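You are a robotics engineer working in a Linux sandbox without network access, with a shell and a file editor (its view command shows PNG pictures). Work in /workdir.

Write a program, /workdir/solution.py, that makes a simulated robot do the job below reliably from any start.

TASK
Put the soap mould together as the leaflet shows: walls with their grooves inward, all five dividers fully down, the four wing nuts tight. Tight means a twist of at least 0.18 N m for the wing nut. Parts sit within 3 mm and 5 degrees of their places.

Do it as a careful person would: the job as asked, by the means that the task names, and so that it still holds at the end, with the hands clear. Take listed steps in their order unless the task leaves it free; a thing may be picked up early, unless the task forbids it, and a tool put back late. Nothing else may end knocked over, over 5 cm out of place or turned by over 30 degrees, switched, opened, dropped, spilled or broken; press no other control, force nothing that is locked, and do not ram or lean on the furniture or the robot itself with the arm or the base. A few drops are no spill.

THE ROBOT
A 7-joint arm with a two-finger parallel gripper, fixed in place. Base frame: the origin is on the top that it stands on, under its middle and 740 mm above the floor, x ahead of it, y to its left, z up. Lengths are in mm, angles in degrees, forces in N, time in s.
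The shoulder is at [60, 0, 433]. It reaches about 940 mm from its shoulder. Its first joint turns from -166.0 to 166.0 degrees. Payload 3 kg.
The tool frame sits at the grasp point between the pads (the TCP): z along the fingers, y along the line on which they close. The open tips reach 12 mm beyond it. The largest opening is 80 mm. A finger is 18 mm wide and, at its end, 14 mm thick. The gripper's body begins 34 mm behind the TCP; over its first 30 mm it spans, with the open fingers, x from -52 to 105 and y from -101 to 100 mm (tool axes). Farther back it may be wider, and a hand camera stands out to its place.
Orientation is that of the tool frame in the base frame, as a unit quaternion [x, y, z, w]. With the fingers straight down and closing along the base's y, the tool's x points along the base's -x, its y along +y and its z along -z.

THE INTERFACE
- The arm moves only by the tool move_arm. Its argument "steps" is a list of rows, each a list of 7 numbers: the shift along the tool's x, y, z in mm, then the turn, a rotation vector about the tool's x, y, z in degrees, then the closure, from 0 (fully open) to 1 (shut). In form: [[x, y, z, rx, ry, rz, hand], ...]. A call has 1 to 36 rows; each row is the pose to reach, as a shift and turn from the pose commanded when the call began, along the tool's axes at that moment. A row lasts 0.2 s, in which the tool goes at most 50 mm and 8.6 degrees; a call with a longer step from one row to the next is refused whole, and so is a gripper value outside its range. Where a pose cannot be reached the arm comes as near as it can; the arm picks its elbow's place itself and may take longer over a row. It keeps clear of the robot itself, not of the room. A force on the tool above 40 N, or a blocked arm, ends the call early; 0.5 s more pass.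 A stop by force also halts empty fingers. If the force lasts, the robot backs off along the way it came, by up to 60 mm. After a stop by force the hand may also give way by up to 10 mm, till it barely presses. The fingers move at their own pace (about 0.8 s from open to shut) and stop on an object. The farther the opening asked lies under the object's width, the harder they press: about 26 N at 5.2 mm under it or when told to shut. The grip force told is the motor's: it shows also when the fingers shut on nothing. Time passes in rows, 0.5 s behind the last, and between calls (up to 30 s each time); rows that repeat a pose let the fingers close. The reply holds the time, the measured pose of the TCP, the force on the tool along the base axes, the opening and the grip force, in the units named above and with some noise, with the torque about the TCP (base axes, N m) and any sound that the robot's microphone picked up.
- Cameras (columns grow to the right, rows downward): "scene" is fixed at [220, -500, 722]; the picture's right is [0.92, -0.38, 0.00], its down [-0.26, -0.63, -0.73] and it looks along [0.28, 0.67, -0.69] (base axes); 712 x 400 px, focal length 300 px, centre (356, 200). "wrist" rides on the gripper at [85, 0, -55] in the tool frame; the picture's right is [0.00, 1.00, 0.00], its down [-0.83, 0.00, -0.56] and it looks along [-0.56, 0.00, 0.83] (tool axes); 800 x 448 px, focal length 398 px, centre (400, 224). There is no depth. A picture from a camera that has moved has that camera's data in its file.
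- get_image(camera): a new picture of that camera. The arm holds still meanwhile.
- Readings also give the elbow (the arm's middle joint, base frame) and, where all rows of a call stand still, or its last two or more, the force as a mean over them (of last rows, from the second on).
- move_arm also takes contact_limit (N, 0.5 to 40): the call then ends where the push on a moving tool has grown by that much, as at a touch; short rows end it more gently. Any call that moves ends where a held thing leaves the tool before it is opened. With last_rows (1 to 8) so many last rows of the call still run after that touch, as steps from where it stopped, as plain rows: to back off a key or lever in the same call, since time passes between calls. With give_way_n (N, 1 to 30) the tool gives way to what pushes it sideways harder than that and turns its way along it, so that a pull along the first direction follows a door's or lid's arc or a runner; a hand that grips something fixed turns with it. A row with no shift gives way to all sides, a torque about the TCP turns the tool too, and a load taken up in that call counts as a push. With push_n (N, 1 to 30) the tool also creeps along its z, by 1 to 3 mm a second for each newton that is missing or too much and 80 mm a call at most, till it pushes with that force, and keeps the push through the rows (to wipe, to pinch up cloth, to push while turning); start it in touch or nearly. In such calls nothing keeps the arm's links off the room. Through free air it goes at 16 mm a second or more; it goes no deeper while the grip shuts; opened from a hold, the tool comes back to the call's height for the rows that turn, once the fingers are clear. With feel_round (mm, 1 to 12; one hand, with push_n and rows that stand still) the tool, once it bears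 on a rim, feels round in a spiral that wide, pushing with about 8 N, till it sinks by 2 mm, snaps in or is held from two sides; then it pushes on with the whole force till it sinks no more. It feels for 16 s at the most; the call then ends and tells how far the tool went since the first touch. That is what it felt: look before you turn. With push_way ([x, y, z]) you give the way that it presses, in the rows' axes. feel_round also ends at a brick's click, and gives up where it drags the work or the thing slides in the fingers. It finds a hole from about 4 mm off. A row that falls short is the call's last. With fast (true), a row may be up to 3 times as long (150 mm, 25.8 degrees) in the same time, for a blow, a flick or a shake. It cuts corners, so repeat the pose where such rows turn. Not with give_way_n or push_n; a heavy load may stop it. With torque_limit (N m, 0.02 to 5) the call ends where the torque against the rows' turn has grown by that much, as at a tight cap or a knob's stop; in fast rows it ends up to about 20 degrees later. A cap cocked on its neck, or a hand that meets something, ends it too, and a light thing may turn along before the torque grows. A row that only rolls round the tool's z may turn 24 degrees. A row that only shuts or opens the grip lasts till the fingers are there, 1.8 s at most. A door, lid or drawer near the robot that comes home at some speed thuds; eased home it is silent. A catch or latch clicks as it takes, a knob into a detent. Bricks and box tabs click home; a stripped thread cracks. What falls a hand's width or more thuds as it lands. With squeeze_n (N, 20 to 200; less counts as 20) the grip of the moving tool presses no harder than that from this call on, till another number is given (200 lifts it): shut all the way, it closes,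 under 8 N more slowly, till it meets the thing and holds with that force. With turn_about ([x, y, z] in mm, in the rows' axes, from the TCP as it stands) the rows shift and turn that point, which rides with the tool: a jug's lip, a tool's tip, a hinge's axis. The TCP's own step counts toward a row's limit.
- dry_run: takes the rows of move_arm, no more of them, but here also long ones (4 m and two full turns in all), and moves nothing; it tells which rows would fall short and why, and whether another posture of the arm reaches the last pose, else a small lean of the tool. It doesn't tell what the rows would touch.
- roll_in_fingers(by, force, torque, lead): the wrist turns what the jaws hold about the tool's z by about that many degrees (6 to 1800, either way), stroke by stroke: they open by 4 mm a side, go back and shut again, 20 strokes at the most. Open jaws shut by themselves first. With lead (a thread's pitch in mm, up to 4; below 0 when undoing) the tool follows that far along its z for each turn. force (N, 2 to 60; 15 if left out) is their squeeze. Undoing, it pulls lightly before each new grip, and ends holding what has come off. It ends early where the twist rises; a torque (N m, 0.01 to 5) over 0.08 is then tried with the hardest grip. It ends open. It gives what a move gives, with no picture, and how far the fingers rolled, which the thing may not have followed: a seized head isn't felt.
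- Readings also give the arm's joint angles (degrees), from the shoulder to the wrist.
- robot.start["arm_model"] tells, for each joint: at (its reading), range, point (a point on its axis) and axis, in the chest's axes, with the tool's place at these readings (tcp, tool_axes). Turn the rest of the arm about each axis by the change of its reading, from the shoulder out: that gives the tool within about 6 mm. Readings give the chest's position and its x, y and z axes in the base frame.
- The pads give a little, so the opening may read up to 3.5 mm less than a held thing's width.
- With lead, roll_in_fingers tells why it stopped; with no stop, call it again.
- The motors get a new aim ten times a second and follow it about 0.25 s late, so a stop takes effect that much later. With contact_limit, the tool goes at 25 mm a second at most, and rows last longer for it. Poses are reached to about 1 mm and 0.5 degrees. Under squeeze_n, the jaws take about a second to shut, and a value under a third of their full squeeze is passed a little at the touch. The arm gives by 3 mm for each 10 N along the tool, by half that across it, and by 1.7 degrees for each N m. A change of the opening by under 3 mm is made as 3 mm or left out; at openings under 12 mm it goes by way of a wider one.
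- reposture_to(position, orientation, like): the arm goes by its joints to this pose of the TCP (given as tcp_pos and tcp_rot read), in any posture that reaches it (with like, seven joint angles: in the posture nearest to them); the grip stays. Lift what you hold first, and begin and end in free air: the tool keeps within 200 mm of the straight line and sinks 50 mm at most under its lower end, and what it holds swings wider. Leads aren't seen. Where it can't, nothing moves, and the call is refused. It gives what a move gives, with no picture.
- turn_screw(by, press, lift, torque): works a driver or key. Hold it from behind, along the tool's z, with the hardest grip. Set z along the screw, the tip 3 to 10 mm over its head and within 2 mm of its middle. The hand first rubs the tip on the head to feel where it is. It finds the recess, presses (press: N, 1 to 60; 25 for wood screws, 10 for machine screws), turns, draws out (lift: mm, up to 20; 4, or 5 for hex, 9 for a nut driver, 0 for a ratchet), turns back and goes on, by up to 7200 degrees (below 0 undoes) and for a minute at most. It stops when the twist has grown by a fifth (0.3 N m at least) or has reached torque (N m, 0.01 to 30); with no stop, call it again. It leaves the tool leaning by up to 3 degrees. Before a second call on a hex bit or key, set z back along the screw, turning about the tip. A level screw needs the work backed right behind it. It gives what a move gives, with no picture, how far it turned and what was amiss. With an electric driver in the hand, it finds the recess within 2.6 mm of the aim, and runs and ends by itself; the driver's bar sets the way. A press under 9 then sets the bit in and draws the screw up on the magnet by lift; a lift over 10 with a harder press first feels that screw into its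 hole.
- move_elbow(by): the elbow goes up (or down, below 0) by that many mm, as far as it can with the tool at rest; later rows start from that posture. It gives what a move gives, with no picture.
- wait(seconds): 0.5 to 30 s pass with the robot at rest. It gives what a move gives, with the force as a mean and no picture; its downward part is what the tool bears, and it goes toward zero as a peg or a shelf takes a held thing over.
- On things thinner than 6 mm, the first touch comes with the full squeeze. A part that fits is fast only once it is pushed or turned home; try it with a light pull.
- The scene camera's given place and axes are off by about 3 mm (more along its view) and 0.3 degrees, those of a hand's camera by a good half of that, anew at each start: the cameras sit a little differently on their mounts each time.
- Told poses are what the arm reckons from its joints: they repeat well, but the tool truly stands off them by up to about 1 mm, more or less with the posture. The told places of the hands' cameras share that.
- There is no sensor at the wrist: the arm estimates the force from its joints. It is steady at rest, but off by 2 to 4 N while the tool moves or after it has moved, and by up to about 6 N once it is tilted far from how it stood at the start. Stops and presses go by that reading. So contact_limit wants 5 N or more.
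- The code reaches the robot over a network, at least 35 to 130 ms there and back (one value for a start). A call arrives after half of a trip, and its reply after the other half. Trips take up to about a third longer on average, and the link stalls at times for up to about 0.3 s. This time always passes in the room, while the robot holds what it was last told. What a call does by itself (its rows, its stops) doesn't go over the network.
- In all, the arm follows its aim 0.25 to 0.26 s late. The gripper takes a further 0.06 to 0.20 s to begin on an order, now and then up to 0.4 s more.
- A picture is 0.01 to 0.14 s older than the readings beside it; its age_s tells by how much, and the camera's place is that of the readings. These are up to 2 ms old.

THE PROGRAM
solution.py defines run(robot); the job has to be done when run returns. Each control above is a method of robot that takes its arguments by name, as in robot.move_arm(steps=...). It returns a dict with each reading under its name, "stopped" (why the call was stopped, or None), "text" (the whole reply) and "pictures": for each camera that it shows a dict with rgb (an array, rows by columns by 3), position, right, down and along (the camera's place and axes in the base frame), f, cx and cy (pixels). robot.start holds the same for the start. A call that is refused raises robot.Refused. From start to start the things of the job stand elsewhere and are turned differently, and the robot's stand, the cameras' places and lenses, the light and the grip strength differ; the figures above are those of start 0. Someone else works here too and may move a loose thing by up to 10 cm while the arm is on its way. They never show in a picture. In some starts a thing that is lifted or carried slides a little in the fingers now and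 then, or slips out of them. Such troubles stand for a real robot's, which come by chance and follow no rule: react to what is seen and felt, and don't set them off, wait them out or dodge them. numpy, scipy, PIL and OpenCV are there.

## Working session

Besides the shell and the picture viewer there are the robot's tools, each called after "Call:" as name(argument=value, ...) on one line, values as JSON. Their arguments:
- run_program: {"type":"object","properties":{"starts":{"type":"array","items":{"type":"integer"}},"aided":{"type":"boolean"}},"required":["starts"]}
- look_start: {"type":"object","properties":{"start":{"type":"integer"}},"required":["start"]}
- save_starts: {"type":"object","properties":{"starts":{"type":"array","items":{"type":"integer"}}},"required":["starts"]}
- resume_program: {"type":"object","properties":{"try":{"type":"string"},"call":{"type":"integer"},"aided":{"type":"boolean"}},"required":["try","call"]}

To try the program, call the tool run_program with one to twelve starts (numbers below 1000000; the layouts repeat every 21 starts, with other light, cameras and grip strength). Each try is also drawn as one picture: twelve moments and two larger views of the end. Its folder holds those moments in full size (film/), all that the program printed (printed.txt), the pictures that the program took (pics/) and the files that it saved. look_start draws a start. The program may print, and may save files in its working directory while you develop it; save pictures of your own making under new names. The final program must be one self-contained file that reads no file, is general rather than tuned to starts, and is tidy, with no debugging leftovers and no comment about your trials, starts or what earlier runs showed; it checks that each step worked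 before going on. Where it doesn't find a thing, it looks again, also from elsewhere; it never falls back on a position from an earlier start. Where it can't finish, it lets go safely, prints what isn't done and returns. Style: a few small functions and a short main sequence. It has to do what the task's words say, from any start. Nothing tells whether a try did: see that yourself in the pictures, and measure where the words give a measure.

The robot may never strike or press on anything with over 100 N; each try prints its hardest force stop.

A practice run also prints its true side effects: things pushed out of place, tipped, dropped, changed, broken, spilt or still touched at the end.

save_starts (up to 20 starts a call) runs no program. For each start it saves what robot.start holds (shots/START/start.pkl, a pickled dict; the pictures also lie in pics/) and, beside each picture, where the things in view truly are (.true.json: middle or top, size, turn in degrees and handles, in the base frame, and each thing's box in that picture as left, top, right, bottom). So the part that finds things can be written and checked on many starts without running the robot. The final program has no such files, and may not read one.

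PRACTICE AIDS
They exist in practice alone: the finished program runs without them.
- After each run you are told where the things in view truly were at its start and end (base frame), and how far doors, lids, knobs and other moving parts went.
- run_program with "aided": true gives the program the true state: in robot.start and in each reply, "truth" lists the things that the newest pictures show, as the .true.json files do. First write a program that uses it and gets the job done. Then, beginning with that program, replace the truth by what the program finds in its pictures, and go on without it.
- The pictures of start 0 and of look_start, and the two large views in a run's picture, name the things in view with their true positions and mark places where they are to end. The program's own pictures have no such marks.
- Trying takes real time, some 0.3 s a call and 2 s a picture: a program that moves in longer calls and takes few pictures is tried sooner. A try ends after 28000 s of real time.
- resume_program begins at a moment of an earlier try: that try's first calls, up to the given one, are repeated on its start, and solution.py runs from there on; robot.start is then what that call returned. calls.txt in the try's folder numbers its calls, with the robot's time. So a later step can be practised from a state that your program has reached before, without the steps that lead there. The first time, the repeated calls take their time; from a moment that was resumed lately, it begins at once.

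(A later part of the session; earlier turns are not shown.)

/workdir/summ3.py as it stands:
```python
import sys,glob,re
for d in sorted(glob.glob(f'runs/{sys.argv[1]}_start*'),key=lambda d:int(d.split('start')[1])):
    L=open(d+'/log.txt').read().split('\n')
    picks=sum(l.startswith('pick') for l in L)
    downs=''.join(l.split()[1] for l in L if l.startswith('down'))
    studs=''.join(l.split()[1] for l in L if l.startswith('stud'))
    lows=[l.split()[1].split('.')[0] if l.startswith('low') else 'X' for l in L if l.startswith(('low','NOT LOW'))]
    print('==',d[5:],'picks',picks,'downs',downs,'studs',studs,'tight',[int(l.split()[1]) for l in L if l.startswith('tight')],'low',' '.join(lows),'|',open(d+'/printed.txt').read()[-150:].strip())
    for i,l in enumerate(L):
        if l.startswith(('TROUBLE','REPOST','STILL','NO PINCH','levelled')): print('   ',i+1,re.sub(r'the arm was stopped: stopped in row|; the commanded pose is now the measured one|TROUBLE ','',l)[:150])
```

Call:
run_program(starts=[36,37,38,39,40,41,42,43,45,46,47,48])

```text
start 36: the program ran to its end; ended at 1738 s after 877 calls; force stops 0; side effects: none; picture: runs/037_start36/film.png
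truly, at the start (base frame, mm): long wall middle [614.0, -617.0, 30.0], turned -166.0 degrees; end wall middle [76.0, -270.0, 31.0], turned 135.0 degrees; long wall middle [492.0, -597.0, 31.0], turned -135.0 degrees; end wall middle [43.0, -304.0, 31.0], turned 135.0 degrees; long divider middle [455.0, -561.0, 39.0], turned -135.0 degrees; long divider middle [423.0, -529.0, 39.0], turned -135.0 degrees; cross divider middle [110.0, -236.0, 39.0], turned 135.0 degrees; cross divider middle [142.0, -204.0, 39.0], turned 135.0 degrees; cross divider middle [174.0, -172.0, 39.0], turned 135.0 degrees; wing nut middle [516.0, -416.0, 14.0], turned 132.0 degrees; wing nut middle [378.0, -251.0, 14.0], turned 41.0 degrees; wing nut middle [384.0, -302.0, 13.0], turned 177.0 degrees; wing nut middle [437.0, -333.0, 13.0], turned -144.0 degrees; leaflet middle [62.0, -676.0, 133.0], turned 138.0 degrees; mould base middle [279.0, -428.0, 48.0], turned 135.0 degrees; soap mould board middle [318.0, -389.0, 10.0], turned 135.0 degrees
truly, at the end (base frame, mm): long wall middle [334.0, -378.0, 50.0], turned 134.0 degrees; end wall middle [351.0, -500.0, 51.0], turned 44.0 degrees; long wall middle [231.0, -479.0, 50.0], turned -46.0 degrees; end wall middle [214.0, -358.0, 51.0], turned -136.0 degrees; long divider middle [298.0, -414.0, 59.0], turned 134.0 degrees; long divider middle [267.0, -444.0, 59.0], turned 134.0 degrees; cross divider middle [282.0, -429.0, 59.0], turned 44.0 degrees; cross divider middle [316.0, -464.0, 59.0], turned 44.0 degrees; cross divider middle [250.0, -394.0, 59.0], turned 44.0 degrees; wing nut middle [150.0, -400.0, 81.0], turned -58.0 degrees; wing nut middle [256.0, -297.0, 81.0], turned 139.0 degrees; soap mould board middle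 [319.0, -389.0, 10.0], turned 135.0 degrees; mould base middle [281.0, -428.0, 48.0], turned 134.0 degrees; leaflet middle [62.0, -676.0, 133.0], turned 138.0 degrees
The mould is together.

start 37: the program ran to its end; ended at 3950 s after 1965 calls; force stops 0; side effects: none; picture: runs/037_start37/film.png
truly, at the start (base frame, mm): long wall middle [721.0, -436.0, 31.0], turned -133.0 degrees; end wall middle [324.0, -22.0, 31.0], turned 135.0 degrees; long wall middle [739.0, -350.0, 31.0], turned -135.0 degrees; end wall middle [290.0, -56.0, 31.0], turned 135.0 degrees; long divider middle [702.0, -313.0, 39.0], turned -135.0 degrees; long divider middle [670.0, -281.0, 39.0], turned -135.0 degrees; cross divider middle [358.0, 11.0, 39.0], turned 135.0 degrees; cross divider middle [390.0, 43.0, 39.0], turned 135.0 degrees; cross divider middle [421.0, 75.0, 39.0], turned 135.0 degrees; wing nut middle [710.0, -125.0, 14.0], turned -42.0 degrees; wing nut middle [758.0, -152.0, 14.0], turned -37.0 degrees; wing nut middle [533.0, 47.0, 13.0], turned 134.0 degrees; wing nut middle [751.0, -102.0, 12.0], turned 61.0 degrees; leaflet middle [320.0, -406.0, 133.0], turned 136.0 degrees; mould base middle [527.0, -180.0, 48.0], turned 135.0 degrees; soap mould board middle [566.0, -141.0, 10.0], turned 135.0 degrees
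truly, at the end (base frame, mm): long wall middle [583.0, -132.0, 50.0], turned 134.0 degrees; end wall middle [600.0, -253.0, 51.0], turned 44.0 degrees; long wall middle [479.0, -232.0, 50.0], turned -46.0 degrees; end wall middle [463.0, -111.0, 51.0], turned -136.0 degrees; long divider middle [547.0, -167.0, 59.0], turned 134.0 degrees; long divider middle [516.0, -197.0, 59.0], turned 134.0 degrees; cross divider middle [532.0, -182.0, 59.0], turned 44.0 degrees; cross divider middle [565.0, -216.0, 59.0], turned 44.0 degrees; cross divider middle [498.0, -147.0, 59.0], turned 44.0 degrees; wing nut middle [662.0, -210.0, 81.0], turned -8.0 degrees; wing nut middle [400.0, -152.0, 81.0], turned -14.0 degrees; wing nut middle [506.0, -49.0, 81.0], turned 9.0 degrees; wing nut middle [555.0, -313.0, 81.0], turned -29.0 degrees; soap mould board middle [567.0, -141.0, 10.0], turned 135.0 degrees; mould base middle [531.0, -181.0, 48.0], turned 134.0 degrees; leaflet middle [320.0, -406.0, 133.0], turned 136.0 degrees
The mould is together.

start 38: the program ran to its end; ended at 1494 s after 685 calls; force stops 0; side effects: none; picture: runs/037_start38/film.png
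truly, at the start (base frame, mm): long wall middle [899.0, 172.0, 31.0], turned 91.0 degrees; end wall middle [295.0, 113.0, 31.0], turned 180.0 degrees; long wall middle [820.0, 175.0, 31.0], turned -90.0 degrees; end wall middle [295.0, 65.0, 31.0], turned 180.0 degrees; long divider middle [768.0, 175.0, 39.0], turned -90.0 degrees; long divider middle [723.0, 175.0, 39.0], turned -90.0 degrees; cross divider middle [295.0, 161.0, 39.0], turned 180.0 degrees; cross divider middle [295.0, 206.0, 39.0], turned -180.0 degrees; cross divider middle [295.0, 251.0, 39.0], turned -180.0 degrees; wing nut middle [494.0, 289.0, 14.0], turned -55.0 degrees; wing nut middle [513.0, 356.0, 12.0], turned -106.0 degrees; wing nut middle [461.0, 355.0, 13.0], turned -56.0 degrees; wing nut middle [693.0, 300.0, 13.0], turned 88.0 degrees; leaflet middle [546.0, -158.0, 133.0], turned -177.0 degrees
truly, at the end (base frame, mm): long wall middle [899.0, 172.0, 31.0], turned 91.0 degrees; end wall middle [295.0, 113.0, 31.0], turned 180.0 degrees; long wall middle [851.0, 175.0, 17.0], turned -90.0 degrees; end wall middle [295.0, 65.0, 31.0], turned 180.0 degrees; long divider middle [768.0, 175.0, 39.0], turned -90.0 degrees; long divider middle [723.0, 175.0, 39.0], turned -90.0 degrees; cross divider middle [295.0, 161.0, 39.0], turned 180.0 degrees; cross divider middle [295.0, 206.0, 39.0], turned 180.0 degrees; cross divider middle [295.0, 251.0, 39.0], turned 180.0 degrees; wing nut middle [452.0, 292.0, 17.0], turned -133.0 degrees; wing nut middle [576.0, 291.0, 17.0], turned -168.0 degrees; wing nut middle [402.0, 307.0, 17.0], turned -164.0 degrees; wing nut middle [723.0, 323.0, 17.0], turned -120.0 degrees; mould base middle [550.0, 145.0, 48.0], turned 180.0 degrees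; soap mould board middle [550.0, 200.0, 10.0], turned 180.0 degrees; leaflet middle [546.0, -158.0, 133.0], turned -177.0 degrees
Not done: the long walls, the end walls, the long dividers, the cross dividers, the wing nuts (no way to grip the long wall).

start 39: the program ran to its end; ended at 2194 s after 1063 calls; force stops 0; side effects: none; picture: runs/037_start39/film.png
truly, at the start (base frame, mm): long wall middle [881.0, 240.0, 31.0], turned -96.0 degrees; end wall middle [295.0, 213.0, 31.0], turned 180.0 degrees; long wall middle [806.0, 250.0, 31.0], turned -87.0 degrees; end wall middle [295.0, 165.0, 31.0], turned 180.0 degrees; long divider middle [768.0, 275.0, 39.0], turned -90.0 degrees; long divider middle [723.0, 275.0, 39.0], turned -90.0 degrees; cross divider middle [295.0, 261.0, 39.0], turned 180.0 degrees; cross divider middle [295.0, 306.0, 39.0], turned 180.0 degrees; cross divider middle [295.0, 351.0, 39.0], turned 180.0 degrees; wing nut middle [395.0, 467.0, 10.0], turned 126.0 degrees; wing nut middle [394.0, 351.0, 14.0], turned -60.0 degrees; wing nut middle [629.0, 422.0, 13.0], turned -10.0 degrees; wing nut middle [529.0, 451.0, 13.0], turned 155.0 degrees
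truly, at the end (base frame, mm): long wall middle [555.0, 317.0, 50.0], turned 179.0 degrees; end wall middle [654.0, 244.0, 51.0], turned 89.0 degrees; long wall middle [554.0, 174.0, 50.0], turned 0.0 degrees; end wall middle [456.0, 247.0, 51.0], turned -90.0 degrees; long divider middle [555.0, 267.0, 59.0], turned 179.0 degrees; long divider middle [555.0, 224.0, 59.0], turned 179.0 degrees; cross divider middle [555.0, 246.0, 59.0], turned -91.0 degrees; cross divider middle [603.0, 245.0, 59.0], turned -91.0 degrees; cross divider middle [507.0, 247.0, 59.0], turned -91.0 degrees; wing nut middle [443.0, 321.0, 81.0], turned 62.0 degrees; wing nut middle [441.0, 173.0, 81.0], turned 44.0 degrees; wing nut middle [667.0, 319.0, 81.0], turned -132.0 degrees; wing nut middle [665.0, 171.0, 81.0], turned -135.0 degrees; soap mould board middle [551.0, 301.0, 10.0], turned -180.0 degrees; mould base middle [554.0, 246.0, 48.0], turned 179.0 degrees; leaflet middle [540.0, -60.0, 133.0], turned -166.0 degrees
The mould is together.

start 40: the program ran to its end; ended at 1916 s after 929 calls; force stops 0; side effects: none; picture: runs/037_start40/film.png
truly, at the start (base frame, mm): long wall middle [919.0, -12.0, 30.0], turned -116.0 degrees; end wall middle [295.0, -87.0, 31.0], turned 180.0 degrees; long wall middle [820.0, -25.0, 31.0], turned -90.0 degrees; end wall middle [295.0, -135.0, 31.0], turned 180.0 degrees; long divider middle [768.0, -25.0, 39.0], turned -90.0 degrees; long divider middle [723.0, -25.0, 39.0], turned -90.0 degrees; cross divider middle [295.0, -39.0, 39.0], turned 180.0 degrees; cross divider middle [295.0, 6.0, 39.0], turned 180.0 degrees; cross divider middle [295.0, 51.0, 39.0], turned 180.0 degrees; wing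 nut middle [615.0, 116.0, 14.0], turned 115.0 degrees; wing nut middle [711.0, 132.0, 14.0], turned 172.0 degrees; wing nut middle [543.0, 160.0, 12.0], turned -93.0 degrees; wing nut middle [529.0, 66.0, 13.0], turned -140.0 degrees; leaflet middle [503.0, -338.0, 133.0], turned -177.0 degrees; mould base middle [550.0, -55.0, 48.0], turned 180.0 degrees; soap mould board middle [550.0, 0.0, 10.0], turned 180.0 degrees
truly, at the end (base frame, mm): long wall middle [556.0, 17.0, 50.0], turned 180.0 degrees; end wall middle [655.0, -55.0, 51.0], turned 90.0 degrees; long wall middle [555.0, -127.0, 50.0], turned -1.0 degrees; end wall middle [457.0, -54.0, 51.0], turned -90.0 degrees; long divider middle [556.0, -33.0, 59.0], turned 180.0 degrees; long divider middle [556.0, -76.0, 59.0], turned 180.0 degrees; cross divider middle [556.0, -55.0, 59.0], turned -90.0 degrees; cross divider middle [604.0, -55.0, 59.0], turned -90.0 degrees; cross divider middle [508.0, -55.0, 59.0], turned -90.0 degrees; wing nut middle [666.0, -130.0, 81.0], turned -163.0 degrees; wing nut middle [667.0, 18.0, 81.0], turned -154.0 degrees; wing nut middle [442.0, -128.0, 81.0], turned -172.0 degrees; wing nut middle [443.0, 20.0, 81.0], turned 28.0 degrees; soap mould board middle [552.0, 1.0, 10.0], turned -180.0 degrees; mould base middle [555.0, -55.0, 48.0], turned 179.0 degrees; leaflet middle [503.0, -338.0, 133.0], turned -177.0 degrees
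The mould is together.

start 41: the program ran to its end; ended at 2601 s after 1304 calls; force stops 0; side effects: none; picture: runs/037_start41/film.png
truly, at the start (base frame, mm): long wall middle [901.0, 172.0, 31.0], turned 71.0 degrees; end wall middle [295.0, 113.0, 31.0], turned 180.0 degrees; long wall middle [820.0, 175.0, 31.0], turned -90.0 degrees; end wall middle [295.0, 65.0, 31.0], turned 180.0 degrees; long divider middle [768.0, 175.0, 39.0], turned -90.0 degrees; long divider middle [723.0, 175.0, 39.0], turned -90.0 degrees; cross divider middle [295.0, 161.0, 39.0], turned 180.0 degrees; cross divider middle [295.0, 206.0, 39.0], turned -180.0 degrees; cross divider middle [295.0, 251.0, 39.0], turned -180.0 degrees; wing nut middle [414.0, 329.0, 14.0], turned 86.0 degrees; wing nut middle [332.0, 348.0, 14.0], turned -84.0 degrees; wing nut middle [754.0, 306.0, 13.0], turned 66.0 degrees; wing nut middle [656.0, 340.0, 13.0], turned -150.0 degrees; mould base middle [550.0, 145.0, 48.0], turned 180.0 degrees; soap mould board middle [550.0, 200.0, 10.0], turned -180.0 degrees
truly, at the end (base frame, mm): long wall middle [555.0, 220.0, 50.0], turned 178.0 degrees; end wall middle [652.0, 146.0, 51.0], turned 88.0 degrees; long wall middle [551.0, 76.0, 50.0], turned -2.0 degrees; end wall middle [455.0, 151.0, 51.0], turned -92.0 degrees; long divider middle [555.0, 170.0, 59.0], turned 179.0 degrees; long divider middle [553.0, 127.0, 59.0], turned 179.0 degrees; cross divider middle [553.0, 149.0, 59.0], turned -92.0 degrees; cross divider middle [601.0, 148.0, 59.0], turned -92.0 degrees; cross divider middle [505.0, 150.0, 59.0], turned -92.0 degrees; wing nut middle [662.0, 72.0, 81.0], turned 36.0 degrees; wing nut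 middle [443.0, 226.0, 81.0], turned 57.0 degrees; wing nut middle [438.0, 78.0, 81.0], turned -145.0 degrees; wing nut middle [667.0, 219.0, 81.0], turned 33.0 degrees; soap mould board middle [551.0, 201.0, 10.0], turned -180.0 degrees; mould base middle [553.0, 149.0, 48.0], turned 178.0 degrees; leaflet middle [499.0, -152.0, 133.0], turned 164.0 degrees
The mould is together.

start 42: the program ran to its end; ended at 1726 s after 866 calls; force stops 0; side effects: none; picture: runs/037_start42/film.png
truly, at the start (base frame, mm): long wall middle [874.0, -16.0, 29.0], turned 123.0 degrees; end wall middle [245.0, -137.0, 31.0], turned -180.0 degrees; long wall middle [770.0, -75.0, 31.0], turned -90.0 degrees; end wall middle [245.0, -185.0, 31.0], turned -180.0 degrees; long divider middle [718.0, -75.0, 39.0], turned -90.0 degrees; long divider middle [673.0, -75.0, 39.0], turned -90.0 degrees; cross divider middle [245.0, -89.0, 39.0], turned 180.0 degrees; cross divider middle [245.0, -44.0, 39.0], turned -180.0 degrees; cross divider middle [245.0, 1.0, 39.0], turned -180.0 degrees; wing nut middle [402.0, 22.0, 14.0], turned 172.0 degrees; wing nut middle [365.0, 58.0, 13.0], turned -124.0 degrees; wing nut middle [595.0, 63.0, 13.0], turned -171.0 degrees; soap mould board middle [500.0, -50.0, 10.0], turned -180.0 degrees; mould base middle [500.0, -105.0, 48.0], turned -180.0 degrees
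truly, at the end (base frame, mm): long wall middle [504.0, -32.0, 50.0], turned -180.0 degrees; end wall middle [603.0, -104.0, 51.0], turned 90.0 degrees; long wall middle [504.0, -177.0, 50.0], turned 0.0 degrees; end wall middle [406.0, -105.0, 51.0], turned -90.0 degrees; long divider middle [504.0, -83.0, 59.0], turned -180.0 degrees; long divider middle [504.0, -126.0, 59.0], turned -180.0 degrees; cross divider middle [504.0, -105.0, 59.0], turned -90.0 degrees; cross divider middle [552.0, -105.0, 59.0], turned -90.0 degrees; cross divider middle [456.0, -105.0, 59.0], turned -90.0 degrees; wing nut middle [616.0, -179.0, 81.0], turned 13.0 degrees; wing nut middle [392.0, -179.0, 81.0], turned -179.0 degrees; wing nut middle [391.0, -31.0, 81.0], turned 27.0 degrees; wing nut middle [615.0, -31.0, 81.0], turned -157.0 degrees; soap mould board middle [501.0, -50.0, 10.0], turned -180.0 degrees; mould base middle [503.0, -105.0, 48.0], turned -180.0 degrees; leaflet middle [531.0, -426.0, 133.0], turned -175.0 degrees
The mould is together.

start 43: the program ran to its end; ended at 3424 s after 1731 calls; force stops 2, the hardest at 44 N; side effects: none; picture: runs/037_start43/film.png
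truly, at the start (base frame, mm): long wall middle [750.0, -429.0, 31.0], turned 36.0 degrees; end wall middle [324.0, -22.0, 31.0], turned 135.0 degrees; long wall middle [739.0, -350.0, 31.0], turned -135.0 degrees; end wall middle [290.0, -56.0, 31.0], turned 135.0 degrees; long divider middle [702.0, -313.0, 39.0], turned -135.0 degrees; long divider middle [670.0, -281.0, 39.0], turned -135.0 degrees; cross divider middle [358.0, 11.0, 39.0], turned 135.0 degrees; cross divider middle [390.0, 43.0, 39.0], turned 135.0 degrees; cross divider middle [421.0, 75.0, 39.0], turned 135.0 degrees; wing nut middle [787.0, -166.0, 14.0], turned -76.0 degrees; wing nut middle [806.0, -223.0, 14.0], turned 138.0 degrees; wing nut middle [624.0, -46.0, 13.0], turned -74.0 degrees; leaflet middle [295.0, -365.0, 133.0], turned 124.0 degrees; mould base middle [527.0, -180.0, 48.0], turned 135.0 degrees; soap mould board middle [566.0, -141.0, 10.0], turned 135.0 degrees
truly, at the end (base frame, mm): long wall middle [579.0, -130.0, 51.0], turned 135.0 degrees; end wall middle [599.0, -251.0, 51.0], turned 45.0 degrees; long wall middle [477.0, -232.0, 51.0], turned -45.0 degrees; end wall middle [458.0, -111.0, 51.0], turned -135.0 degrees; long divider middle [702.0, -313.0, 39.0], turned -135.0 degrees; long divider middle [533.0, 30.0, 39.0], turned 135.0 degrees; cross divider middle [358.0, 11.0, 39.0], turned 135.0 degrees; cross divider middle [390.0, 43.0, 39.0], turned 135.0 degrees; cross divider middle [422.0, 75.0, 39.0], turned 135.0 degrees; wing nut middle [706.0, -143.0, 17.0], turned 165.0 degrees; wing nut middle [800.0, -190.0, 17.0], turned -14.0 degrees; wing nut middle [617.0, -54.0, 17.0], turned -113.0 degrees; wing nut middle [712.0, -92.0, 17.0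], turned -78.0 degrees; mould base middle [527.0, -180.0, 48.0], turned 135.0 degrees; soap mould board middle [566.0, -141.0, 10.0], turned 135.0 degrees; leaflet middle [295.0, -365.0, 133.0], turned 124.0 degrees
Not done: the long dividers, the cross dividers, the wing nuts (the arm was stopped: stopped in row 7: the held thing left the tool; the commanded pose is now the measured one).

start 45: the program ran to its end; ended at 1757 s after 911 calls; force stops 0; side effects: mould cross1 is still touched; picture: runs/037_start45/film.png
truly, at the start (base frame, mm): long wall middle [789.0, -449.0, 29.0], turned 83.0 degrees; end wall middle [289.0, -58.0, 31.0], turned 135.0 degrees; long wall middle [636.0, -442.0, 31.0], turned -135.0 degrees; end wall middle [255.0, -92.0, 31.0], turned 135.0 degrees; long divider middle [667.0, -348.0, 39.0], turned -135.0 degrees; long divider middle [635.0, -317.0, 39.0], turned -135.0 degrees; cross divider middle [322.0, -24.0, 39.0], turned 135.0 degrees; cross divider middle [354.0, 8.0, 39.0], turned 135.0 degrees; cross divider middle [386.0, 40.0, 39.0], turned 135.0 degrees; wing nut middle [702.0, -210.0, 14.0], turned 179.0 degrees; wing nut middle [718.0, -118.0, 6.0], turned 28.0 degrees; wing nut middle [504.0, -70.0, 13.0], turned -42.0 degrees; wing nut middle [769.0, -282.0, 13.0], turned -119.0 degrees; soap mould board middle [530.0, -177.0, 10.0], turned 135.0 degrees; mould base middle [492.0, -215.0, 48.0], turned 135.0 degrees
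truly, at the end (base frame, mm): long wall middle [543.0, -165.0, 51.0], turned 135.0 degrees; end wall middle [561.0, -286.0, 51.0], turned 45.0 degrees; long wall middle [440.0, -266.0, 51.0], turned -45.0 degrees; end wall middle [422.0, -145.0, 51.0], turned -135.0 degrees; long divider middle [507.0, -201.0, 59.0], turned 135.0 degrees; long divider middle [475.0, -230.0, 59.0], turned 134.0 degrees; cross divider middle [758.0, -269.0, 39.0], turned -45.0 degrees; cross divider middle [766.0, -276.0, 100.0], turned -44.0 degrees; cross divider middle [386.0, 40.0, 39.0], turned 135.0 degrees; wing nut middle [499.0, 7.0, 17.0], turned -159.0 degrees; soap mould board middle [531.0, -177.0, 10.0], turned 135.0 degrees; mould base middle [492.0, -215.0, 48.0], turned 135.0 degrees
The hand is not clear: the arm was stopped: stopped in row 3: the force on the tool changed by as much as was asked; the commanded pose now lies on the row's line, as far along as the tool got.
Not done: the cross dividers, the wing nuts (the arm was stopped: stopped in row 2: the force on the tool changed by as much as was asked; the commanded pose now lies on the row's line, as far along as the tool got).

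start 46: the program ran to its end; ended at 1996 s after 938 calls; force stops 0; side effects: none; picture: runs/037_start46/film.png
truly, at the start (base frame, mm): long wall middle [699.0, 568.0, 31.0], turned -23.0 degrees; end wall middle [341.0, 76.0, 31.0], turned -135.0 degrees; long wall middle [668.0, 491.0, 31.0], turned -45.0 degrees; end wall middle [375.0, 42.0, 31.0], turned -135.0 degrees; long divider middle [632.0, 455.0, 39.0], turned -45.0 degrees; long divider middle [600.0, 423.0, 39.0], turned -45.0 degrees; cross divider middle [307.0, 110.0, 39.0], turned -135.0 degrees; cross divider middle [275.0, 142.0, 39.0], turned -135.0 degrees; cross divider middle [243.0, 174.0, 39.0], turned -135.0 degrees; wing nut middle [518.0, 552.0, 14.0], turned 110.0 degrees; wing nut middle [424.0, 451.0, 14.0], turned -58.0 degrees; wing nut middle [332.0, 300.0, 13.0], turned 60.0 degrees; wing nut middle [373.0, 421.0, 13.0], turned 17.0 degrees; leaflet middle [671.0, 46.0, 133.0], turned -150.0 degrees; mould base middle [499.0, 279.0, 48.0], turned -135.0 degrees; soap mould board middle [460.0, 318.0, 10.0], turned -135.0 degrees
truly, at the end (base frame, mm): long wall middle [448.0, 332.0, 50.0], turned -136.0 degrees; end wall middle [568.0, 350.0, 51.0], turned 134.0 degrees; long wall middle [549.0, 229.0, 50.0], turned 44.0 degrees; end wall middle [427.0, 211.0, 51.0], turned -45.0 degrees; long divider middle [483.0, 296.0, 59.0], turned -136.0 degrees; long divider middle [513.0, 265.0, 59.0], turned -136.0 degrees; cross divider middle [498.0, 280.0, 59.0], turned -45.0 degrees; cross divider middle [532.0, 314.0, 59.0], turned -45.0 degrees; cross divider middle [464.0, 247.0, 59.0], turned -45.0 degrees; wing nut middle [630.0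, 306.0, 81.0], turned 47.0 degrees; wing nut middle [526.0, 411.0, 81.0], turned -117.0 degrees; wing nut middle [366.0, 254.0, 81.0], turned -142.0 degrees; wing nut middle [470.0, 149.0, 81.0], turned 35.0 degrees; soap mould board middle [460.0, 319.0, 10.0], turned -135.0 degrees; mould base middle [498.0, 280.0, 48.0], turned -135.0 degrees; leaflet middle [671.0, 46.0, 133.0], turned -150.0 degrees
The mould is together.

start 47: the program ran to its end; ended at 1900 s after 920 calls; force stops 0; side effects: none; picture: runs/037_start47/film.png
truly, at the start (base frame, mm): long wall middle [909.0, -79.0, 31.0], turned 71.0 degrees; end wall middle [295.0, -87.0, 31.0], turned 180.0 degrees; long wall middle [820.0, -25.0, 31.0], turned -90.0 degrees; end wall middle [295.0, -135.0, 31.0], turned 180.0 degrees; long divider middle [768.0, -25.0, 39.0], turned -90.0 degrees; long divider middle [723.0, -25.0, 39.0], turned -90.0 degrees; cross divider middle [295.0, -39.0, 39.0], turned 180.0 degrees; cross divider middle [295.0, 6.0, 39.0], turned -180.0 degrees; cross divider middle [295.0, 51.0, 39.0], turned -180.0 degrees; wing nut middle [714.0, 139.0, 14.0], turned 131.0 degrees; wing nut middle [652.0, 108.0, 14.0], turned 75.0 degrees; wing nut middle [555.0, 110.0, 13.0], turned 92.0 degrees; wing nut middle [419.0, 103.0, 13.0], turned -52.0 degrees; mould base middle [550.0, -55.0, 48.0], turned 180.0 degrees; leaflet middle [590.0, -373.0, 133.0], turned 172.0 degrees; soap mould board middle [550.0, 0.0, 10.0], turned -180.0 degrees
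truly, at the end (base frame, mm): long wall middle [552.0, 18.0, 50.0], turned 180.0 degrees; end wall middle [651.0, -53.0, 51.0], turned 90.0 degrees; long wall middle [552.0, -125.0, 50.0], turned 0.0 degrees; end wall middle [454.0, -53.0, 51.0], turned -90.0 degrees; long divider middle [553.0, -32.0, 59.0], turned 180.0 degrees; long divider middle [553.0, -75.0, 59.0], turned 180.0 degrees; cross divider middle [553.0, -53.0, 59.0], turned -90.0 degrees; cross divider middle [601.0, -54.0, 59.0], turned -90.0 degrees; cross divider middle [505.0, -54.0, 59.0], turned -90.0 degrees; wing nut middle [663.0, -128.0, 81.0], turned -165.0 degrees; wing nut middle [664.0, 20.0, 81.0], turned 22.0 degrees; wing nut middle [439.0, -128.0, 81.0], turned -3.0 degrees; wing nut middle [440.0, 20.0, 81.0], turned 18.0 degrees; soap mould board middle [551.0, 1.0, 10.0], turned -180.0 degrees; mould base middle [552.0, -54.0, 48.0], turned 180.0 degrees; leaflet middle [590.0, -373.0, 133.0], turned 172.0 degrees
The mould is together.

start 48: the program ran to its end; ended at 2539 s after 1254 calls; force stops 0; side effects: none; picture: runs/037_start48/film.png
truly, at the start (base frame, mm): long wall middle [909.0, -41.0, 31.0], turned -73.0 degrees; end wall middle [295.0, -87.0, 31.0], turned 180.0 degrees; long wall middle [820.0, -25.0, 31.0], turned -90.0 degrees; end wall middle [295.0, -135.0, 31.0], turned 180.0 degrees; long divider middle [768.0, -25.0, 39.0], turned -90.0 degrees; long divider middle [723.0, -25.0, 39.0], turned -90.0 degrees; cross divider middle [295.0, -39.0, 39.0], turned 180.0 degrees; cross divider middle [295.0, 6.0, 39.0], turned -180.0 degrees; cross divider middle [295.0, 51.0, 39.0], turned -180.0 degrees; wing nut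 middle [518.0, 176.0, 6.0], turned 178.0 degrees; wing nut middle [651.0, 134.0, 14.0], turned -56.0 degrees; wing nut middle [428.0, 126.0, 13.0], turned -48.0 degrees; wing nut middle [528.0, 66.0, 13.0], turned 36.0 degrees; mould base middle [550.0, -55.0, 48.0], turned 180.0 degrees; soap mould board middle [550.0, 0.0, 10.0], turned -180.0 degrees; leaflet middle [591.0, -343.0, 133.0], turned 165.0 degrees
truly, at the end (base frame, mm): long wall middle [560.0, 12.0, 50.0], turned 177.0 degrees; end wall middle [656.0, -64.0, 51.0], turned 87.0 degrees; long wall middle [553.0, -131.0, 50.0], turned -3.0 degrees; end wall middle [459.0, -55.0, 51.0], turned -93.0 degrees; long divider middle [558.0, -38.0, 59.0], turned 177.0 degrees; long divider middle [557.0, -81.0, 59.0], turned 177.0 degrees; cross divider middle [557.0, -59.0, 59.0], turned -93.0 degrees; cross divider middle [605.0, -62.0, 59.0], turned -93.0 degrees; cross divider middle [509.0, -57.0, 59.0], turned -93.0 degrees; wing nut middle [448.0, 20.0, 81.0], turned -165.0 degrees; wing nut middle [671.0, 9.0, 81.0], turned -166.0 degrees; wing nut middle [441.0, -128.0, 81.0], turned 1.0 degrees; wing nut middle [664.0, -139.0, 81.0], turned 178.0 degrees; soap mould board middle [551.0, 0.0, 10.0], turned -180.0 degrees; mould base middle [556.0, -59.0, 48.0], turned 177.0 degrees; leaflet middle [591.0, -343.0, 133.0], turned 165.0 degrees
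The mould is together.
```

```bash
cd /workdir; python summ3.py 037
```

```text
== 037_start36 picks 8 downs 0100000000 studs 0101234012012345 tight [11, 11, 11, 11] low 73 103 73 70 58 43 73 103 118 118 73 | The mould is together.
    44 stand_nuts a wing nut is not where it was 319.40 [ 458.  -393.8   65.4] 44.50
== 037_start37 picks 48 downs 0100000000 studs 001200 tight [11, 11, 11, 11] low 47 58 70 70 40 70 70 73 73 70 70 70 55 55 118 70 70 70 40 70 70 73 70 70 40 40 70 70 40 70 70 40 40 55 55 70 70 70 70 70 70 70 40 70 70 70 73 102 42 70 118 57 | The mould is together.
    61 stand_nuts a wing nut does not stand up 382.00 [614.8 -60.  146. ] 28.20
    121 stand_nuts a wing nut does not stand up 773.00 [562.2  -5.9 145.3] 28.20
    181 stand_nuts a wing nut does not stand up 1217.60 [649.7 -94.7 145. ] 28.20
    249 stand_nuts a wing nut does not stand up 1702.40 [ 674.5 -140.8  146.2] 28.20
    331 stand_nuts a wing nut does not stand up 2203.80 [562.2  -6.5 145.8] 28.10
== 037_start38 picks 16 downs  studs  tight [] low 32 73 40 55 70 70 70 73 73 72 72 58 70 88 70 70 | Not done: the long walls, the end walls, the long dividers, the cross dividers, the wing nuts (no way to grip the long wall).
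    61 stand_nuts a wing nut does not stand up 397.30 [577.3 290.4 146.6] 28.10
    86 stand_nuts  17: the held thing left the tool 558.70 [414.2 307.6  73.8] 0.00
    104 stand_nuts  17: the held thing left the tool 660.90 [685.8 295.   72. ] 0.00
    122 stand_nuts  1: the held thing left the tool 758.60 [682.7 287.2  72.3] 0.00
    174 place  8: the held thing left the tool 1171.00 [819.6 174.2 150. ] 0.00
    185 place no way to grip the long wall 1207.80 [497.2 224.9 208.3] 79.50
    196 place no way to grip the long wall 1271.30 [497.1 225.6 208.4] 79.50
    207 place no way to grip the long wall 1334.90 [497.5 225.5 208.8] 79.50
    218 place no way to grip the long wall 1398.60 [497.8 225.3 209. ] 79.50
    229 place no way to grip the long wall 1462.10 [496.9 224.7 208.5] 79.50
== 037_start39 picks 12 downs 000000000 studs 0012340120 tight [11, 11, 11, 11] low 65 73 87 58 73 55 73 71 40 72 103 72 127 103 58 | The mould is together.
    17 stand_nuts the fingers missed a wing nut 95.50 [397.9 469.5  23.4] 0.00
    33 stand_nuts the fingers missed a wing nut 188.40 [388.8 478.5  25. ] 0.00
    49 stand_nuts the fingers missed a wing nut 285.60 [391.2 476.8  23.6] 0.00
    75 stand_nuts  19: the held thing left the tool 460.60 [523.1 416.7  72.8] 0.00
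    251 fasten a wing nut has slipped in the fingers 1706.40 [662.9 171.8 108.7] 30.80
    252 STILL HELD
== 037_start40 picks 10 downs 0123400000000 studs 00123400 tight [11, 11, 11, 11] low 62 73 58 73 87 58 40 40 40 40 74 104 119 104 | The mould is together.
    5 stand_nuts the base of the mould is not to be seen 23.10 [ 506.9 -255.1  471.4] 80.10
    10 stand_nuts the base of the mould is not to be seen 49.00 [ 506.2 -256.2  471.4] 80.10
    15 stand_nuts the base of the mould is not to be seen 75.00 [ 505.4 -256.7  472. ] 80.10
== 037_start41 picks 24 downs 000000000 studs 01234000 tight [11, 0, 11, 11, 11] low 56 58 73 70 55 70 70 88 55 58 70 70 55 40 70 40 40 40 70 70 70 70 40 102 103 118 58 | The mould is together.
    95 stand_nuts a wing nut is not where it was 663.40 [573.4 295.3  66.7] 44.40
    155 stand_nuts a wing nut does not stand up 1049.60 [521.2 294.9 146.1] 28.10
    298 fasten the mould is not where it was 1922.90 [665.4 218.3 118.1] 42.20
== 037_start42 picks 8 downs 012345678900000000 studs 01200120 tight [11, 11, 11, 11] low 94 73 40 73 40 71 73 73 103 103 119 | The mould is together.
== 037_start43 picks 23 downs 0123400001234567890123456789012345678901234567890123456789 studs  tight [] low 62 57 55 55 70 70 71 73 73 103 58 58 70 40 55 55 55 40 40 41 | the cross dividers, the wing nuts (the arm was stopped: stopped in row 7: the held thing left the tool; the commanded pose is now the measured one).
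    19 stand_nuts a part has slipped out of the fingers 105.20 [ 711.7 -173.2   45.1] 0.00
    80 stand_nuts  12: the held thing left the tool 553.00 [ 799.  -188.1   73.3] 0.00
    116 stand_nuts a wing nut is not where it was 823.50 [620.2 -52.5  65.7] 43.20
    160 stand_nuts  5: the held thing left the tool 1125.20 [600.4 -37.9  41. ] 0.00
    192 stand_nuts  14: the held thing left the tool 1335.90 [617.7 -56.5  41.1] 0.00
    222 stand_nuts  5: the held thing left the tool 1519.20 [616.3 -54.9  40.9] 0.00
    284 levelled [-0.26 -0.84 -0.56 -0.01  0.79 -0.32] [-1.3 -0.7  2.7]
    290 levelled [-0.75  0.26  0.74 -0.14  0.37  0.08] [-1.8 -2.3 -0.5]
    296 levelled [-0.06 -0.95 -1.68 -0.01  0.68 -0.21] [-1.8 -1.2 -3.5]
    302 levelled [-0.12  0.14  0.52 -0.    0.81  0.  ] [-1.9  0.1 -1.2]
    308 levelled [0.   0.13 0.68 0.13 0.62 0.03] [-0.6  0.4  0.5]
    314 levelled [ 0.84  0.83 -1.01  0.35  0.83  0.17] [-1.  -2.5 -1. ]
    320 levelled [ 0.36 -1.19  0.52  0.21  0.78  0.04] [-1.  -1.3 -0.8]
    326 levelled [ 0.23  0.12 -2.63  0.16  0.84  0.07] [-0.4 -2.7 -0.4]
    332 levelled [-0.7  -0.05 -2.12 -0.14  0.74 -0.01] [-1.8 -0.3  0.1]
    338 levelled [ 0.9  -0.49  0.25  0.15  0.52 -0.18] [-2.7 -2.   0.4]
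    339 place the long divider does not go in 2018.70 [ 575.8 -124.3  127.3] 3.00
    340 STILL HELD
    358 levelled [-1.16 -1.12 -1.26 -0.13  1.13 -0.1 ] [-2.5 -0.4 -1.3]
    364 levelled [-0.73  0.42  0.87 -0.14  0.7  -0.32] [-2.   0.9  2.1]
    370 levelled [-1.19  0.5   0.91 -0.15  0.69  0.05] [-1.7 -2.6 -1. ]
    376 levelled [-1.19  0.35  0.4  -0.16  0.74 -0.06] [-1.3 -0.2  1.1]
    382 levelled [-1.64 -0.83  0.8   0.05  0.67 -0.06] [-1.5 -1.6 -0.3]
    388 levelled [-0.52  0.36  0.8  -0.02  0.82 -0.22] [-2.3 -1.1  1. ]
    394 levelled [-1.03  0.    0.47  0.01  0.56 -0.21] [-1.9 -0.3  1.8]
    400 levelled [-1.01 -0.44  0.5  -0.13  0.91 -0.25] [-3.3 -1.1 -0.3]
    406 levelled [-1.3  -0.18  0.85 -0.08  0.74 -0.22] [-2.7 -1.7  2. ]
    412 levelled [-0.3  -0.4   0.78 -0.26  0.31  0.14] [-3.  -1.8 -1. ]
    413 place the long divider does not go in 2346.30 [ 580.3 -129.4  130. ] 3.00
    414 STILL HELD
    432 levelled [ 0.01 -1.1  -0.72 -0.08  0.96  0.08] [-1.7  0.5  1.9]
    438 levelled [ 0.1   0.28  0.44 -0.04  0.74 -0.09] [-2.1 -3.5  1.9]
    444 levelled [ 0.09 -0.45  1.12  0.17  0.88  0.05] [-2.  -1.   3.8]
    450 levelled [1.14 0.33 0.69 0.33 0.69 0.16] [-1.6 -2.3 -1.3]
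    456 levelled [ 0.06 -0.27 -0.04  0.1   0.81 -0.3 ] [-0.2 -2.5  0.8]
    462 levelled [ 0.82 -0.06  0.41  0.17  0.65  0.15] [-1.3  0.5  0.2]
    468 levelled [ 0.11 -0.24 -1.05  0.01  0.65 -0.12] [-2.1 -1.5  0.4]
    474 levelled [-0.42  0.26  0.82  0.06  0.78  0.03] [-2.7 -0.3  1.3]
    480 levelled [-0.38 -0.3  -1.09  0.28  0.59 -0.01] [-2.1 -1.8 -1. ]
    486 levelled [-0.15 -0.1  -1.14  0.14  0.98  0.07] [-2.3 -1.1  3.7]
    487 place the long divider does not go in 2658.20 [ 575.2 -125.2  128.6] 3.00
    488 STILL HELD
    506 levelled [-0.11  0.1  -2.31  0.01  0.14 -0.06] [-2.3 -0.7  1.2]
    512 levelled [-0.99  0.34 -0.5  -0.17  0.09  0.05] [-1.4 -0.9  0.6]
    518 levelled [-0.21 -0.3  -0.79  0.02  1.02 -0.18] [-1.  -2.1  0.6]
    524 levelled [-0.69  0.27  0.03 -0.22  0.69  0.34] [-1.3 -0.9 -0.2]
    530 levelled [-0.2  -0.41  0.05 -0.19  0.81  0.29] [-0.8 -2.2  0.5]
    536 levelled [-0.16 -0.46  0.13 -0.15  0.67  0.19] [-0.4 -3.7  2.3]
    542 levelled [-0.43 -0.2  -0.31 -0.06  0.65 -0.19] [ 0.7 -1.7  0.7]
    548 levelled [ 0.04 -0.09 -0.01 -0.09  0.9  -0.17] [-1.2 -2.4  0.5]
    554 levelled [-0.19  0.18  0.23 -0.04  0.77 -0.2 ] [ 0.2 -2.8  1.3]
    560 levelled [-0.61  0.44  0.21 -0.21  0.96 -0.08] [-1.1 -2.2 -1.2]
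    561 place the long divider does not go in 2990.20 [ 579.9 -129.   136.4] 2.60
    562 STILL HELD
    580 levelled [-1.17 -0.74 -2.37 -0.29  0.31 -0.01] [-0.5 -1.9  0.8]
    586 levelled [-0.56  0.43 -0.85 -0.18  0.52 -0.23] [-2.4 -2.2  3.4]
    592 levelled [-0.96 -1.    0.76  0.12  0.91  0.03] [-1.8 -1.3  2.5]
    598 levelled [-1.11 -0.93 -0.08  0.07  0.82  0.02] [-0.2 -1.   1.7]
    604 levelled [-0.56 -0.27  0.36  0.04  0.45 -0.08] [-0.6 -0.6  2.7]
    610 levelled [-1.43  0.57 -0.09  0.21  0.51  0.27] [-2.8 -1.5  1.3]
    616 levelled [-0.89 -0.44  0.19  0.08  0.82 -0.14] [-1.3 -1.7  3.3]
    622 levelled [-0.78  0.75  0.    0.04  0.72  0.05] [-2.2 -3.4  2.6]
    628 levelled [-0.62 -0.54 -1.48 -0.11  0.67 -0.1 ] [ 0.2 -1.5 -0.4]
    634 levelled [-0.63 -0.02  0.76  0.09  0.56 -0.12] [ 1.2 -0.8 -1.5]
    635 place the long divider does not go in 3326.60 [ 579.3 -130.   137.9] 2.60
    636 STILL HELD
    649 place  7: the held thing left the tool 3422.30 [ 700.9 -314.2  155.3] 0.00
== 037_start45 picks 15 downs 010123000001234567890123456789 studs  tight [] low 32 58 73 70 70 40 40 40 87 58 70 70 58 73 | topped in row 2: the force on the tool changed by as much as was asked; the commanded pose now lies on the row's line, as far along as the tool got).
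    31 stand_nuts a wing nut is not where it was 205.40 [ 663.3 -148.5   65.7] 43.30
    196 levelled [-0.16 -0.31  1.44  0.07 -0.38  0.04] [-2.  -1.6  0.9]
    202 levelled [-0.22 -0.88  0.12  0.05 -0.46 -0.34] [-2.5 -1.1  1.1]
    208 levelled [ 0.12 -1.36 -0.42  0.26 -0.53 -0.05] [-1.3 -1.4  0.8]
    214 levelled [-0.44 -0.12  0.61  0.12 -0.67  0.15] [-0.8 -1.7  1.9]
    220 levelled [ 0.87 -0.35 -0.52  0.16 -0.67 -0.04] [-1.3 -2.   1.9]
    226 levelled [-0.42 -0.73  0.02  0.21 -0.66 -0.09] [-0.2 -0.9  2.1]
    232 levelled [-0.54  0.06 -0.2  -0.05 -0.37 -0.03] [-2.2 -1.4 -0.5]
    238 levelled [ 0.09 -0.82  0.48 -0.2  -0.36  0.4 ] [-0.7 -0.3  1.1]
    244 levelled [-0.19 -0.36 -0.32  0.16 -0.63 -0.17] [-1.6 -0.8  2.7]
    250 levelled [  0.68  -0.76 -10.91  -0.18  -0.83   0.08] [-0.8 -1.2 -0.4]
    251 place the cross divider does not go in 1436.00 [ 420.7 -142.9  146.2] 3.10
    252 STILL HELD
    270 levelled [-0.95 -0.23 -0.02  0.06 -0.16  0.05] [-0.3 -0.4  0. ]
    276 levelled [-0.05 -0.44 -0.21  0.12 -0.17 -0.17] [-2.3 -0.3  4.7]
    282 levelled [ 0.15 -0.07  0.65  0.23 -0.19  0.09] [-1.8 -0.8  1.8]
    288 levelled [-0.51 -0.11 -0.23 -0.01 -0.46  0.04] [-0.8 -1.1  0.6]
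    294 levelled [-0.37 -0.04 -1.63  0.13 -0.45 -0.15] [-1.3 -0.8 -0.2]
    300 levelled [-0.45 -1.44  0.42 -0.06 -0.67 -0.02] [-1.2 -0.6  0.5]
    306 levelled [ 0.15  0.05  0.35  0.22 -0.39 -0.17] [-0.6 -1.8 -0.4]
    312 levelled [-0.49 -1.11  0.14  0.19 -0.58 -0.  ] [-1.5 -1.6  0.8]
    318 levelled [ 0.23 -0.48 -0.44  0.01 -0.78  0.05] [-0.5 -2.   1.8]
    324 levelled [ 0.29  0.27  0.26 -0.16 -0.56  0.24] [-2.2 -1.3  2.6]
    325 place the cross divider does not go in 1729.10 [ 421.7 -143.3  147.1] 3.10
    326 STILL HELD
    327 place the arm was stop 1735.80 [ 765.6 -277.1  117.8] 3.10
    328 STILL HELD
    329 place the arm was stop 1740.90 [ 766.2 -276.8  117.7] 3.10
    330 STILL HELD
    331 place the arm was stop 1746.20 [ 766.1 -276.8  117.7] 3.10
    332 STILL HELD
    333 place the arm was stop 1751.50 [ 765.6 -276.7  117.7] 3.10
    334 STILL HELD
== 037_start46 picks 9 downs 000000000 studs 00001 tight [11, 11, 11, 11] low 88 70 70 86 73 73 88 73 103 118 119 55 104 | The mould is together.
    33 stand_nuts  5: the held thing left the tool 215.60 [375.  367.6  70.9] 0.00
    140 place  7: the held thing left the tool 870.50 [313.1 180.6 169.5] 0.00
    153 place  8: the held thing left the tool 948.70 [321.3 191.2 169.2] 0.00
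    218 fasten a wing nut is not where it was 1689.20 [291.3 316.   69.7] 42.50
== 037_start47 picks 10 downs 0100000000 studs 00123401201 tight [11, 11, 11, 11] low 58 73 40 40 70 115 58 55 70 103 133 103 58 | The mould is together.
    54 stand_nuts  3: the held thing left the tool 391.30 [649.  102.1  33.3] 0.00
    80 stand_nuts a wing nut is not where it was 570.50 [390.  110.8 154.4] 46.50
== 037_start48 picks 21 downs 0100000000 studs 0101234010 tight [11, 11, 11, 11, 0] low 65 55 58 116 73 70 73 70 70 70 70 70 70 70 70 70 70 70 70 40 103 103 118 73 | The mould is together.
    99 stand_nuts a wing nut does not stand up 719.20 [527.4  91.8 144.8] 28.10
    113 stand_nuts a wing nut is not where it was 815.50 [527.2  91.5  65.5] 44.00
    322 fasten the mould is not where it was 2451.10 [440.2  15.2 119.9] 42.80
```

```bash
cd /workdir; sed -n 274,292p runs/037_start43/log.txt | cut -c1-150; grep "^down" runs/037_start43/log.txt | sed 's/.*\[\(.*\)\] \[.*/\1/' | awk '{printf "%s ", $3}'; echo; sed -n 186,204p runs/037_start45/log.txt | cut -c1-150;  grep "^down" runs/037_start45/log.txt | sed 's/.*\[\(.*\)\] \[.*/\1/' | awk '{printf "%s ", $3}'; grep -h "^mount" runs/037_start4[35]/log.txt | cut -c1-60
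```

```text
[79] mould 0.59 [-0.01  0.02  0.17 -0.04 -0.01  0.03]
down 0 stopped in row 1 [-0.24  0.24  0.02  0.22  0.13 -0.08] [-0.7  0.6 -1.3]
[80] seated 0.78 [-0.2   0.55  0.74  0.69  0.15  0.12] 0.90
[81] pregrasp long divider 0.72 [-0.03  0.1   0.28 -0.14 -0.02  0.02]
closed 3.00 37.90 [ 0.  -2.1 -2.5] [-0.13 -0.05  0.48  0.03  0.07  0.01]
[82] held 0.59 [ 0.7   0.11 -1.04 -0.01  0.31  0.04] 0.15 [ 2.64  0.11 -2.14 -0.1   1.7  -0.02]
[83] mould 0.64 [-0.09  0.34 -0.3   0.04  0.09  0.06]
[84] held 0.77 [-0.    0.02  0.01 -0.02  0.02 -0.01] 0.01 [ 0.21  0.04  0.5  -0.02  0.68 -0.04]
[85] mould 0.62 [-0.09 -0.38  0.3   0.02  0.   -0.01]
down 0 stopped in row 7 [ -0.22  -0.16 -22.65  -0.04  -0.43   0.07] [-1.5 -1.1 -0.6]
levelled [-0.26 -0.84 -0.56 -0.01  0.79 -0.32] [-1.3 -0.7  2.7]
[86] held 0.68 [ 0.65 -0.01 -1.01 -0.01  0.3   0.03] 0.03 [-0.01  0.04 -0.49 -0.01  1.62 -0.04]
[87] mould 0.66 [-0.86  0.35 -0.43  0.01 -0.07  0.03]
[88] held 0.72 [ 0.66 -0.02 -1.04 -0.02  0.28  0.04] 0.03 [ 0.02  0.03 -0.26 -0.02  1.95 -0.03]
[89] mould 0.62 [ 0.11 -0.1   0.24 -0.01 -0.03 -0.03]
down 1 stopped in row 7 [ -0.12  -0.03 -23.     0.11  -0.21   0.11] [-1.3  0.6 -0.3]
levelled [-0.75  0.26  0.74 -0.14  0.37  0.08] [-1.8 -2.3 -0.5]
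[90] held 0.63 [ 1.41 -0.06 -1.15 -0.04  0.15  0.08] 0.09 [ 2.56 -0.08 -2.38 -0.1   0.29  0.08]
[91] mould 0.65 [-0.28 -0.   -0.2   0.02  0.01  0.02]
-57.55 -58.03 -57.83 -58.29 -0.3 0.07 -0.48 0.02 -22.65 -23. -24.45 -23.03 -23.02 -23.62 -22.97 -24.59 -24.43 -22.94 -24.07 -22.52 -22.7 -22.54 -22.66 -23.1 -22.5 -22.34 -22.8 -21.75 -22.7 -22.79 -22.52 -22.47 -22.94 -22.65 -24.19 -22.87 -23.17 -23.81 -24.69 -23.34 -23.37 -23.14 -23.29 -22.98 -23.42 -22.98 -22.5 -22.2 -24.38 -22.56 -22.03 -23.03 -22.47 -22.89 -22.56 -23.27 -24.37 -22.01 
[76] mould 0.55 [ 0.06 -0.1  -0.04 -0.13 -0.05 -0.04]
down 0 stopped in row 1 [-0.13  0.13 -0.62 -0.06  0.02  0.14] [-0.8 -0.8  1.9]
[77] seated 0.83 [-0.35  0.38  0.7   0.25  0.59 -0.24] 1.69
[78] pregrasp cross divider 0.85 [ 0.14 -0.27  0.2  -0.08  0.    0.03]
closed 3.10 31.90 [-0.6 -1.9  1.1] [-0.08 -0.29  0.21 -0.13  0.14 -0.17]
[79] held 0.78 [ 0.88 -0.02 -0.74 -0.05 -0.05 -0.  ] 0.00 [ 0.94 -0.02 -0.81 -0.09 -0.01 -0.01]
[80] mould 0.48 [-0.39  0.17  1.24 -0.17  0.14 -0.08]
[81] held 0.80 [ 0.89 -0.02 -0.75 -0.08 -0.06 -0.01] 0.01 [ 0.95 -0.02 -0.8  -0.07 -0.01 -0.  ]
[82] mould 0.50 [ 0.44 -0.13 -0.33 -0.06  0.12 -0.01]
down 0 stopped in row 7 [  0.04   0.34 -18.53   0.16  -0.25  -0.01] [-2.4 -1.2  1.1]
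levelled [-0.16 -0.31  1.44  0.07 -0.38  0.04] [-2.  -1.6  0.9]
[83] held 0.77 [ 0.88 -0.02  0.53 -0.06 -0.03 -0.  ] 0.01 [ 0.86 -0.02  0.66 -0.09  0.14 -0.01]
[84] mould 0.55 [-0.03  0.47  0.49  0.02  0.01  0.03]
[85] held 0.79 [ 0.87 -0.01  0.55 -0.06 -0.02 -0.  ] 0.01 [ 0.86 -0.02  0.67 -0.08  0.14 -0.  ]
[86] mould 0.50 [-0.25 -0.44 -0.33  0.06  0.03 -0.02]
down 1 stopped in row 7 [ -0.08   0.13 -18.21   0.03   0.04   0.16] [-1.1 -0.7  1.4]
levelled [-0.22 -0.88  0.12  0.05 -0.46 -0.34] [-2.5 -1.1  1.1]
[87] held 0.77 [ 0.91 -0.01  0.45 -0.06 -0.02 -0.01] 0.01 [ 0.9  -0.01  0.58 -0.06  0.11 -0.01]
[88] mould 0.54 [-1.25  0.06  0.08  0.02 -0.02  0.08]
-57.74 -0.56 -56.37 -56.79 -56.78 0.43 -0.86 -0.14 1.3 -0.62 -18.53 -18.21 -18.25 -17.56 -17.8 -17.73 -17.93 -17.48 -17.56 -27.86 -18.08 -18. -18.11 -17.76 -19.73 -17.75 -18.15 -17.58 -17.84 -17.79 mount [-0.72 -1.82 -2.82 -0.06 -0.16  0.05] [ 525.82 -180.42
mount [-0.89 -1.73 -2.84 -0.03 -0.14  0.07] [ 525.84 -180.36
mount [-0.8  -1.76 -3.14 -0.05 -0.15  0.04] [ 525.75 -180.47
mount [-0.82 -1.61 -3.33 -0.04 -0.16  0.03] [ 525.81 -180.54
mount [-0.78 -1.84 -3.45 -0.07 -0.16  0.05] [ 525.86 -180.36
mount [-0.93 -1.65 -3.26 -0.03 -0.14 -0.03] [ 525.86 -180.52
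mount [-0.69 -1.66 -3.45 -0.05 -0.16  0.  ] [ 525.94 -180.49
mount [-1.03 -1.35 -4.09 -0.04 -0.12  0.01] [ 527.05 -180.  
mount [-1.18 -1.56 -4.32 -0.05 -0.09 -0.07] [ 526.71 -180.11
mount [-1.04 -1.07 -4.77 -0.02 -0.12 -0.03] [ 527.   -180.07
mount [-1.04 -1.04 -5.1  -0.01 -0.1  -0.02] [ 527.16 -180.04
mount [-1.09 -1.15 -5.22 -0.04 -0.11 -0.06] [ 527.05 -180.31
mount [ 0.83  1.36  0.98 -0.18 -0.21  0.23] [ 491.   -215.42
mount [ 0.81  1.58  0.67 -0.17 -0.18  0.18] [ 491.   -215.39
mount [ 0.74  1.83  0.27 -0.14 -0.16  0.17] [ 492.37 -214.64
```

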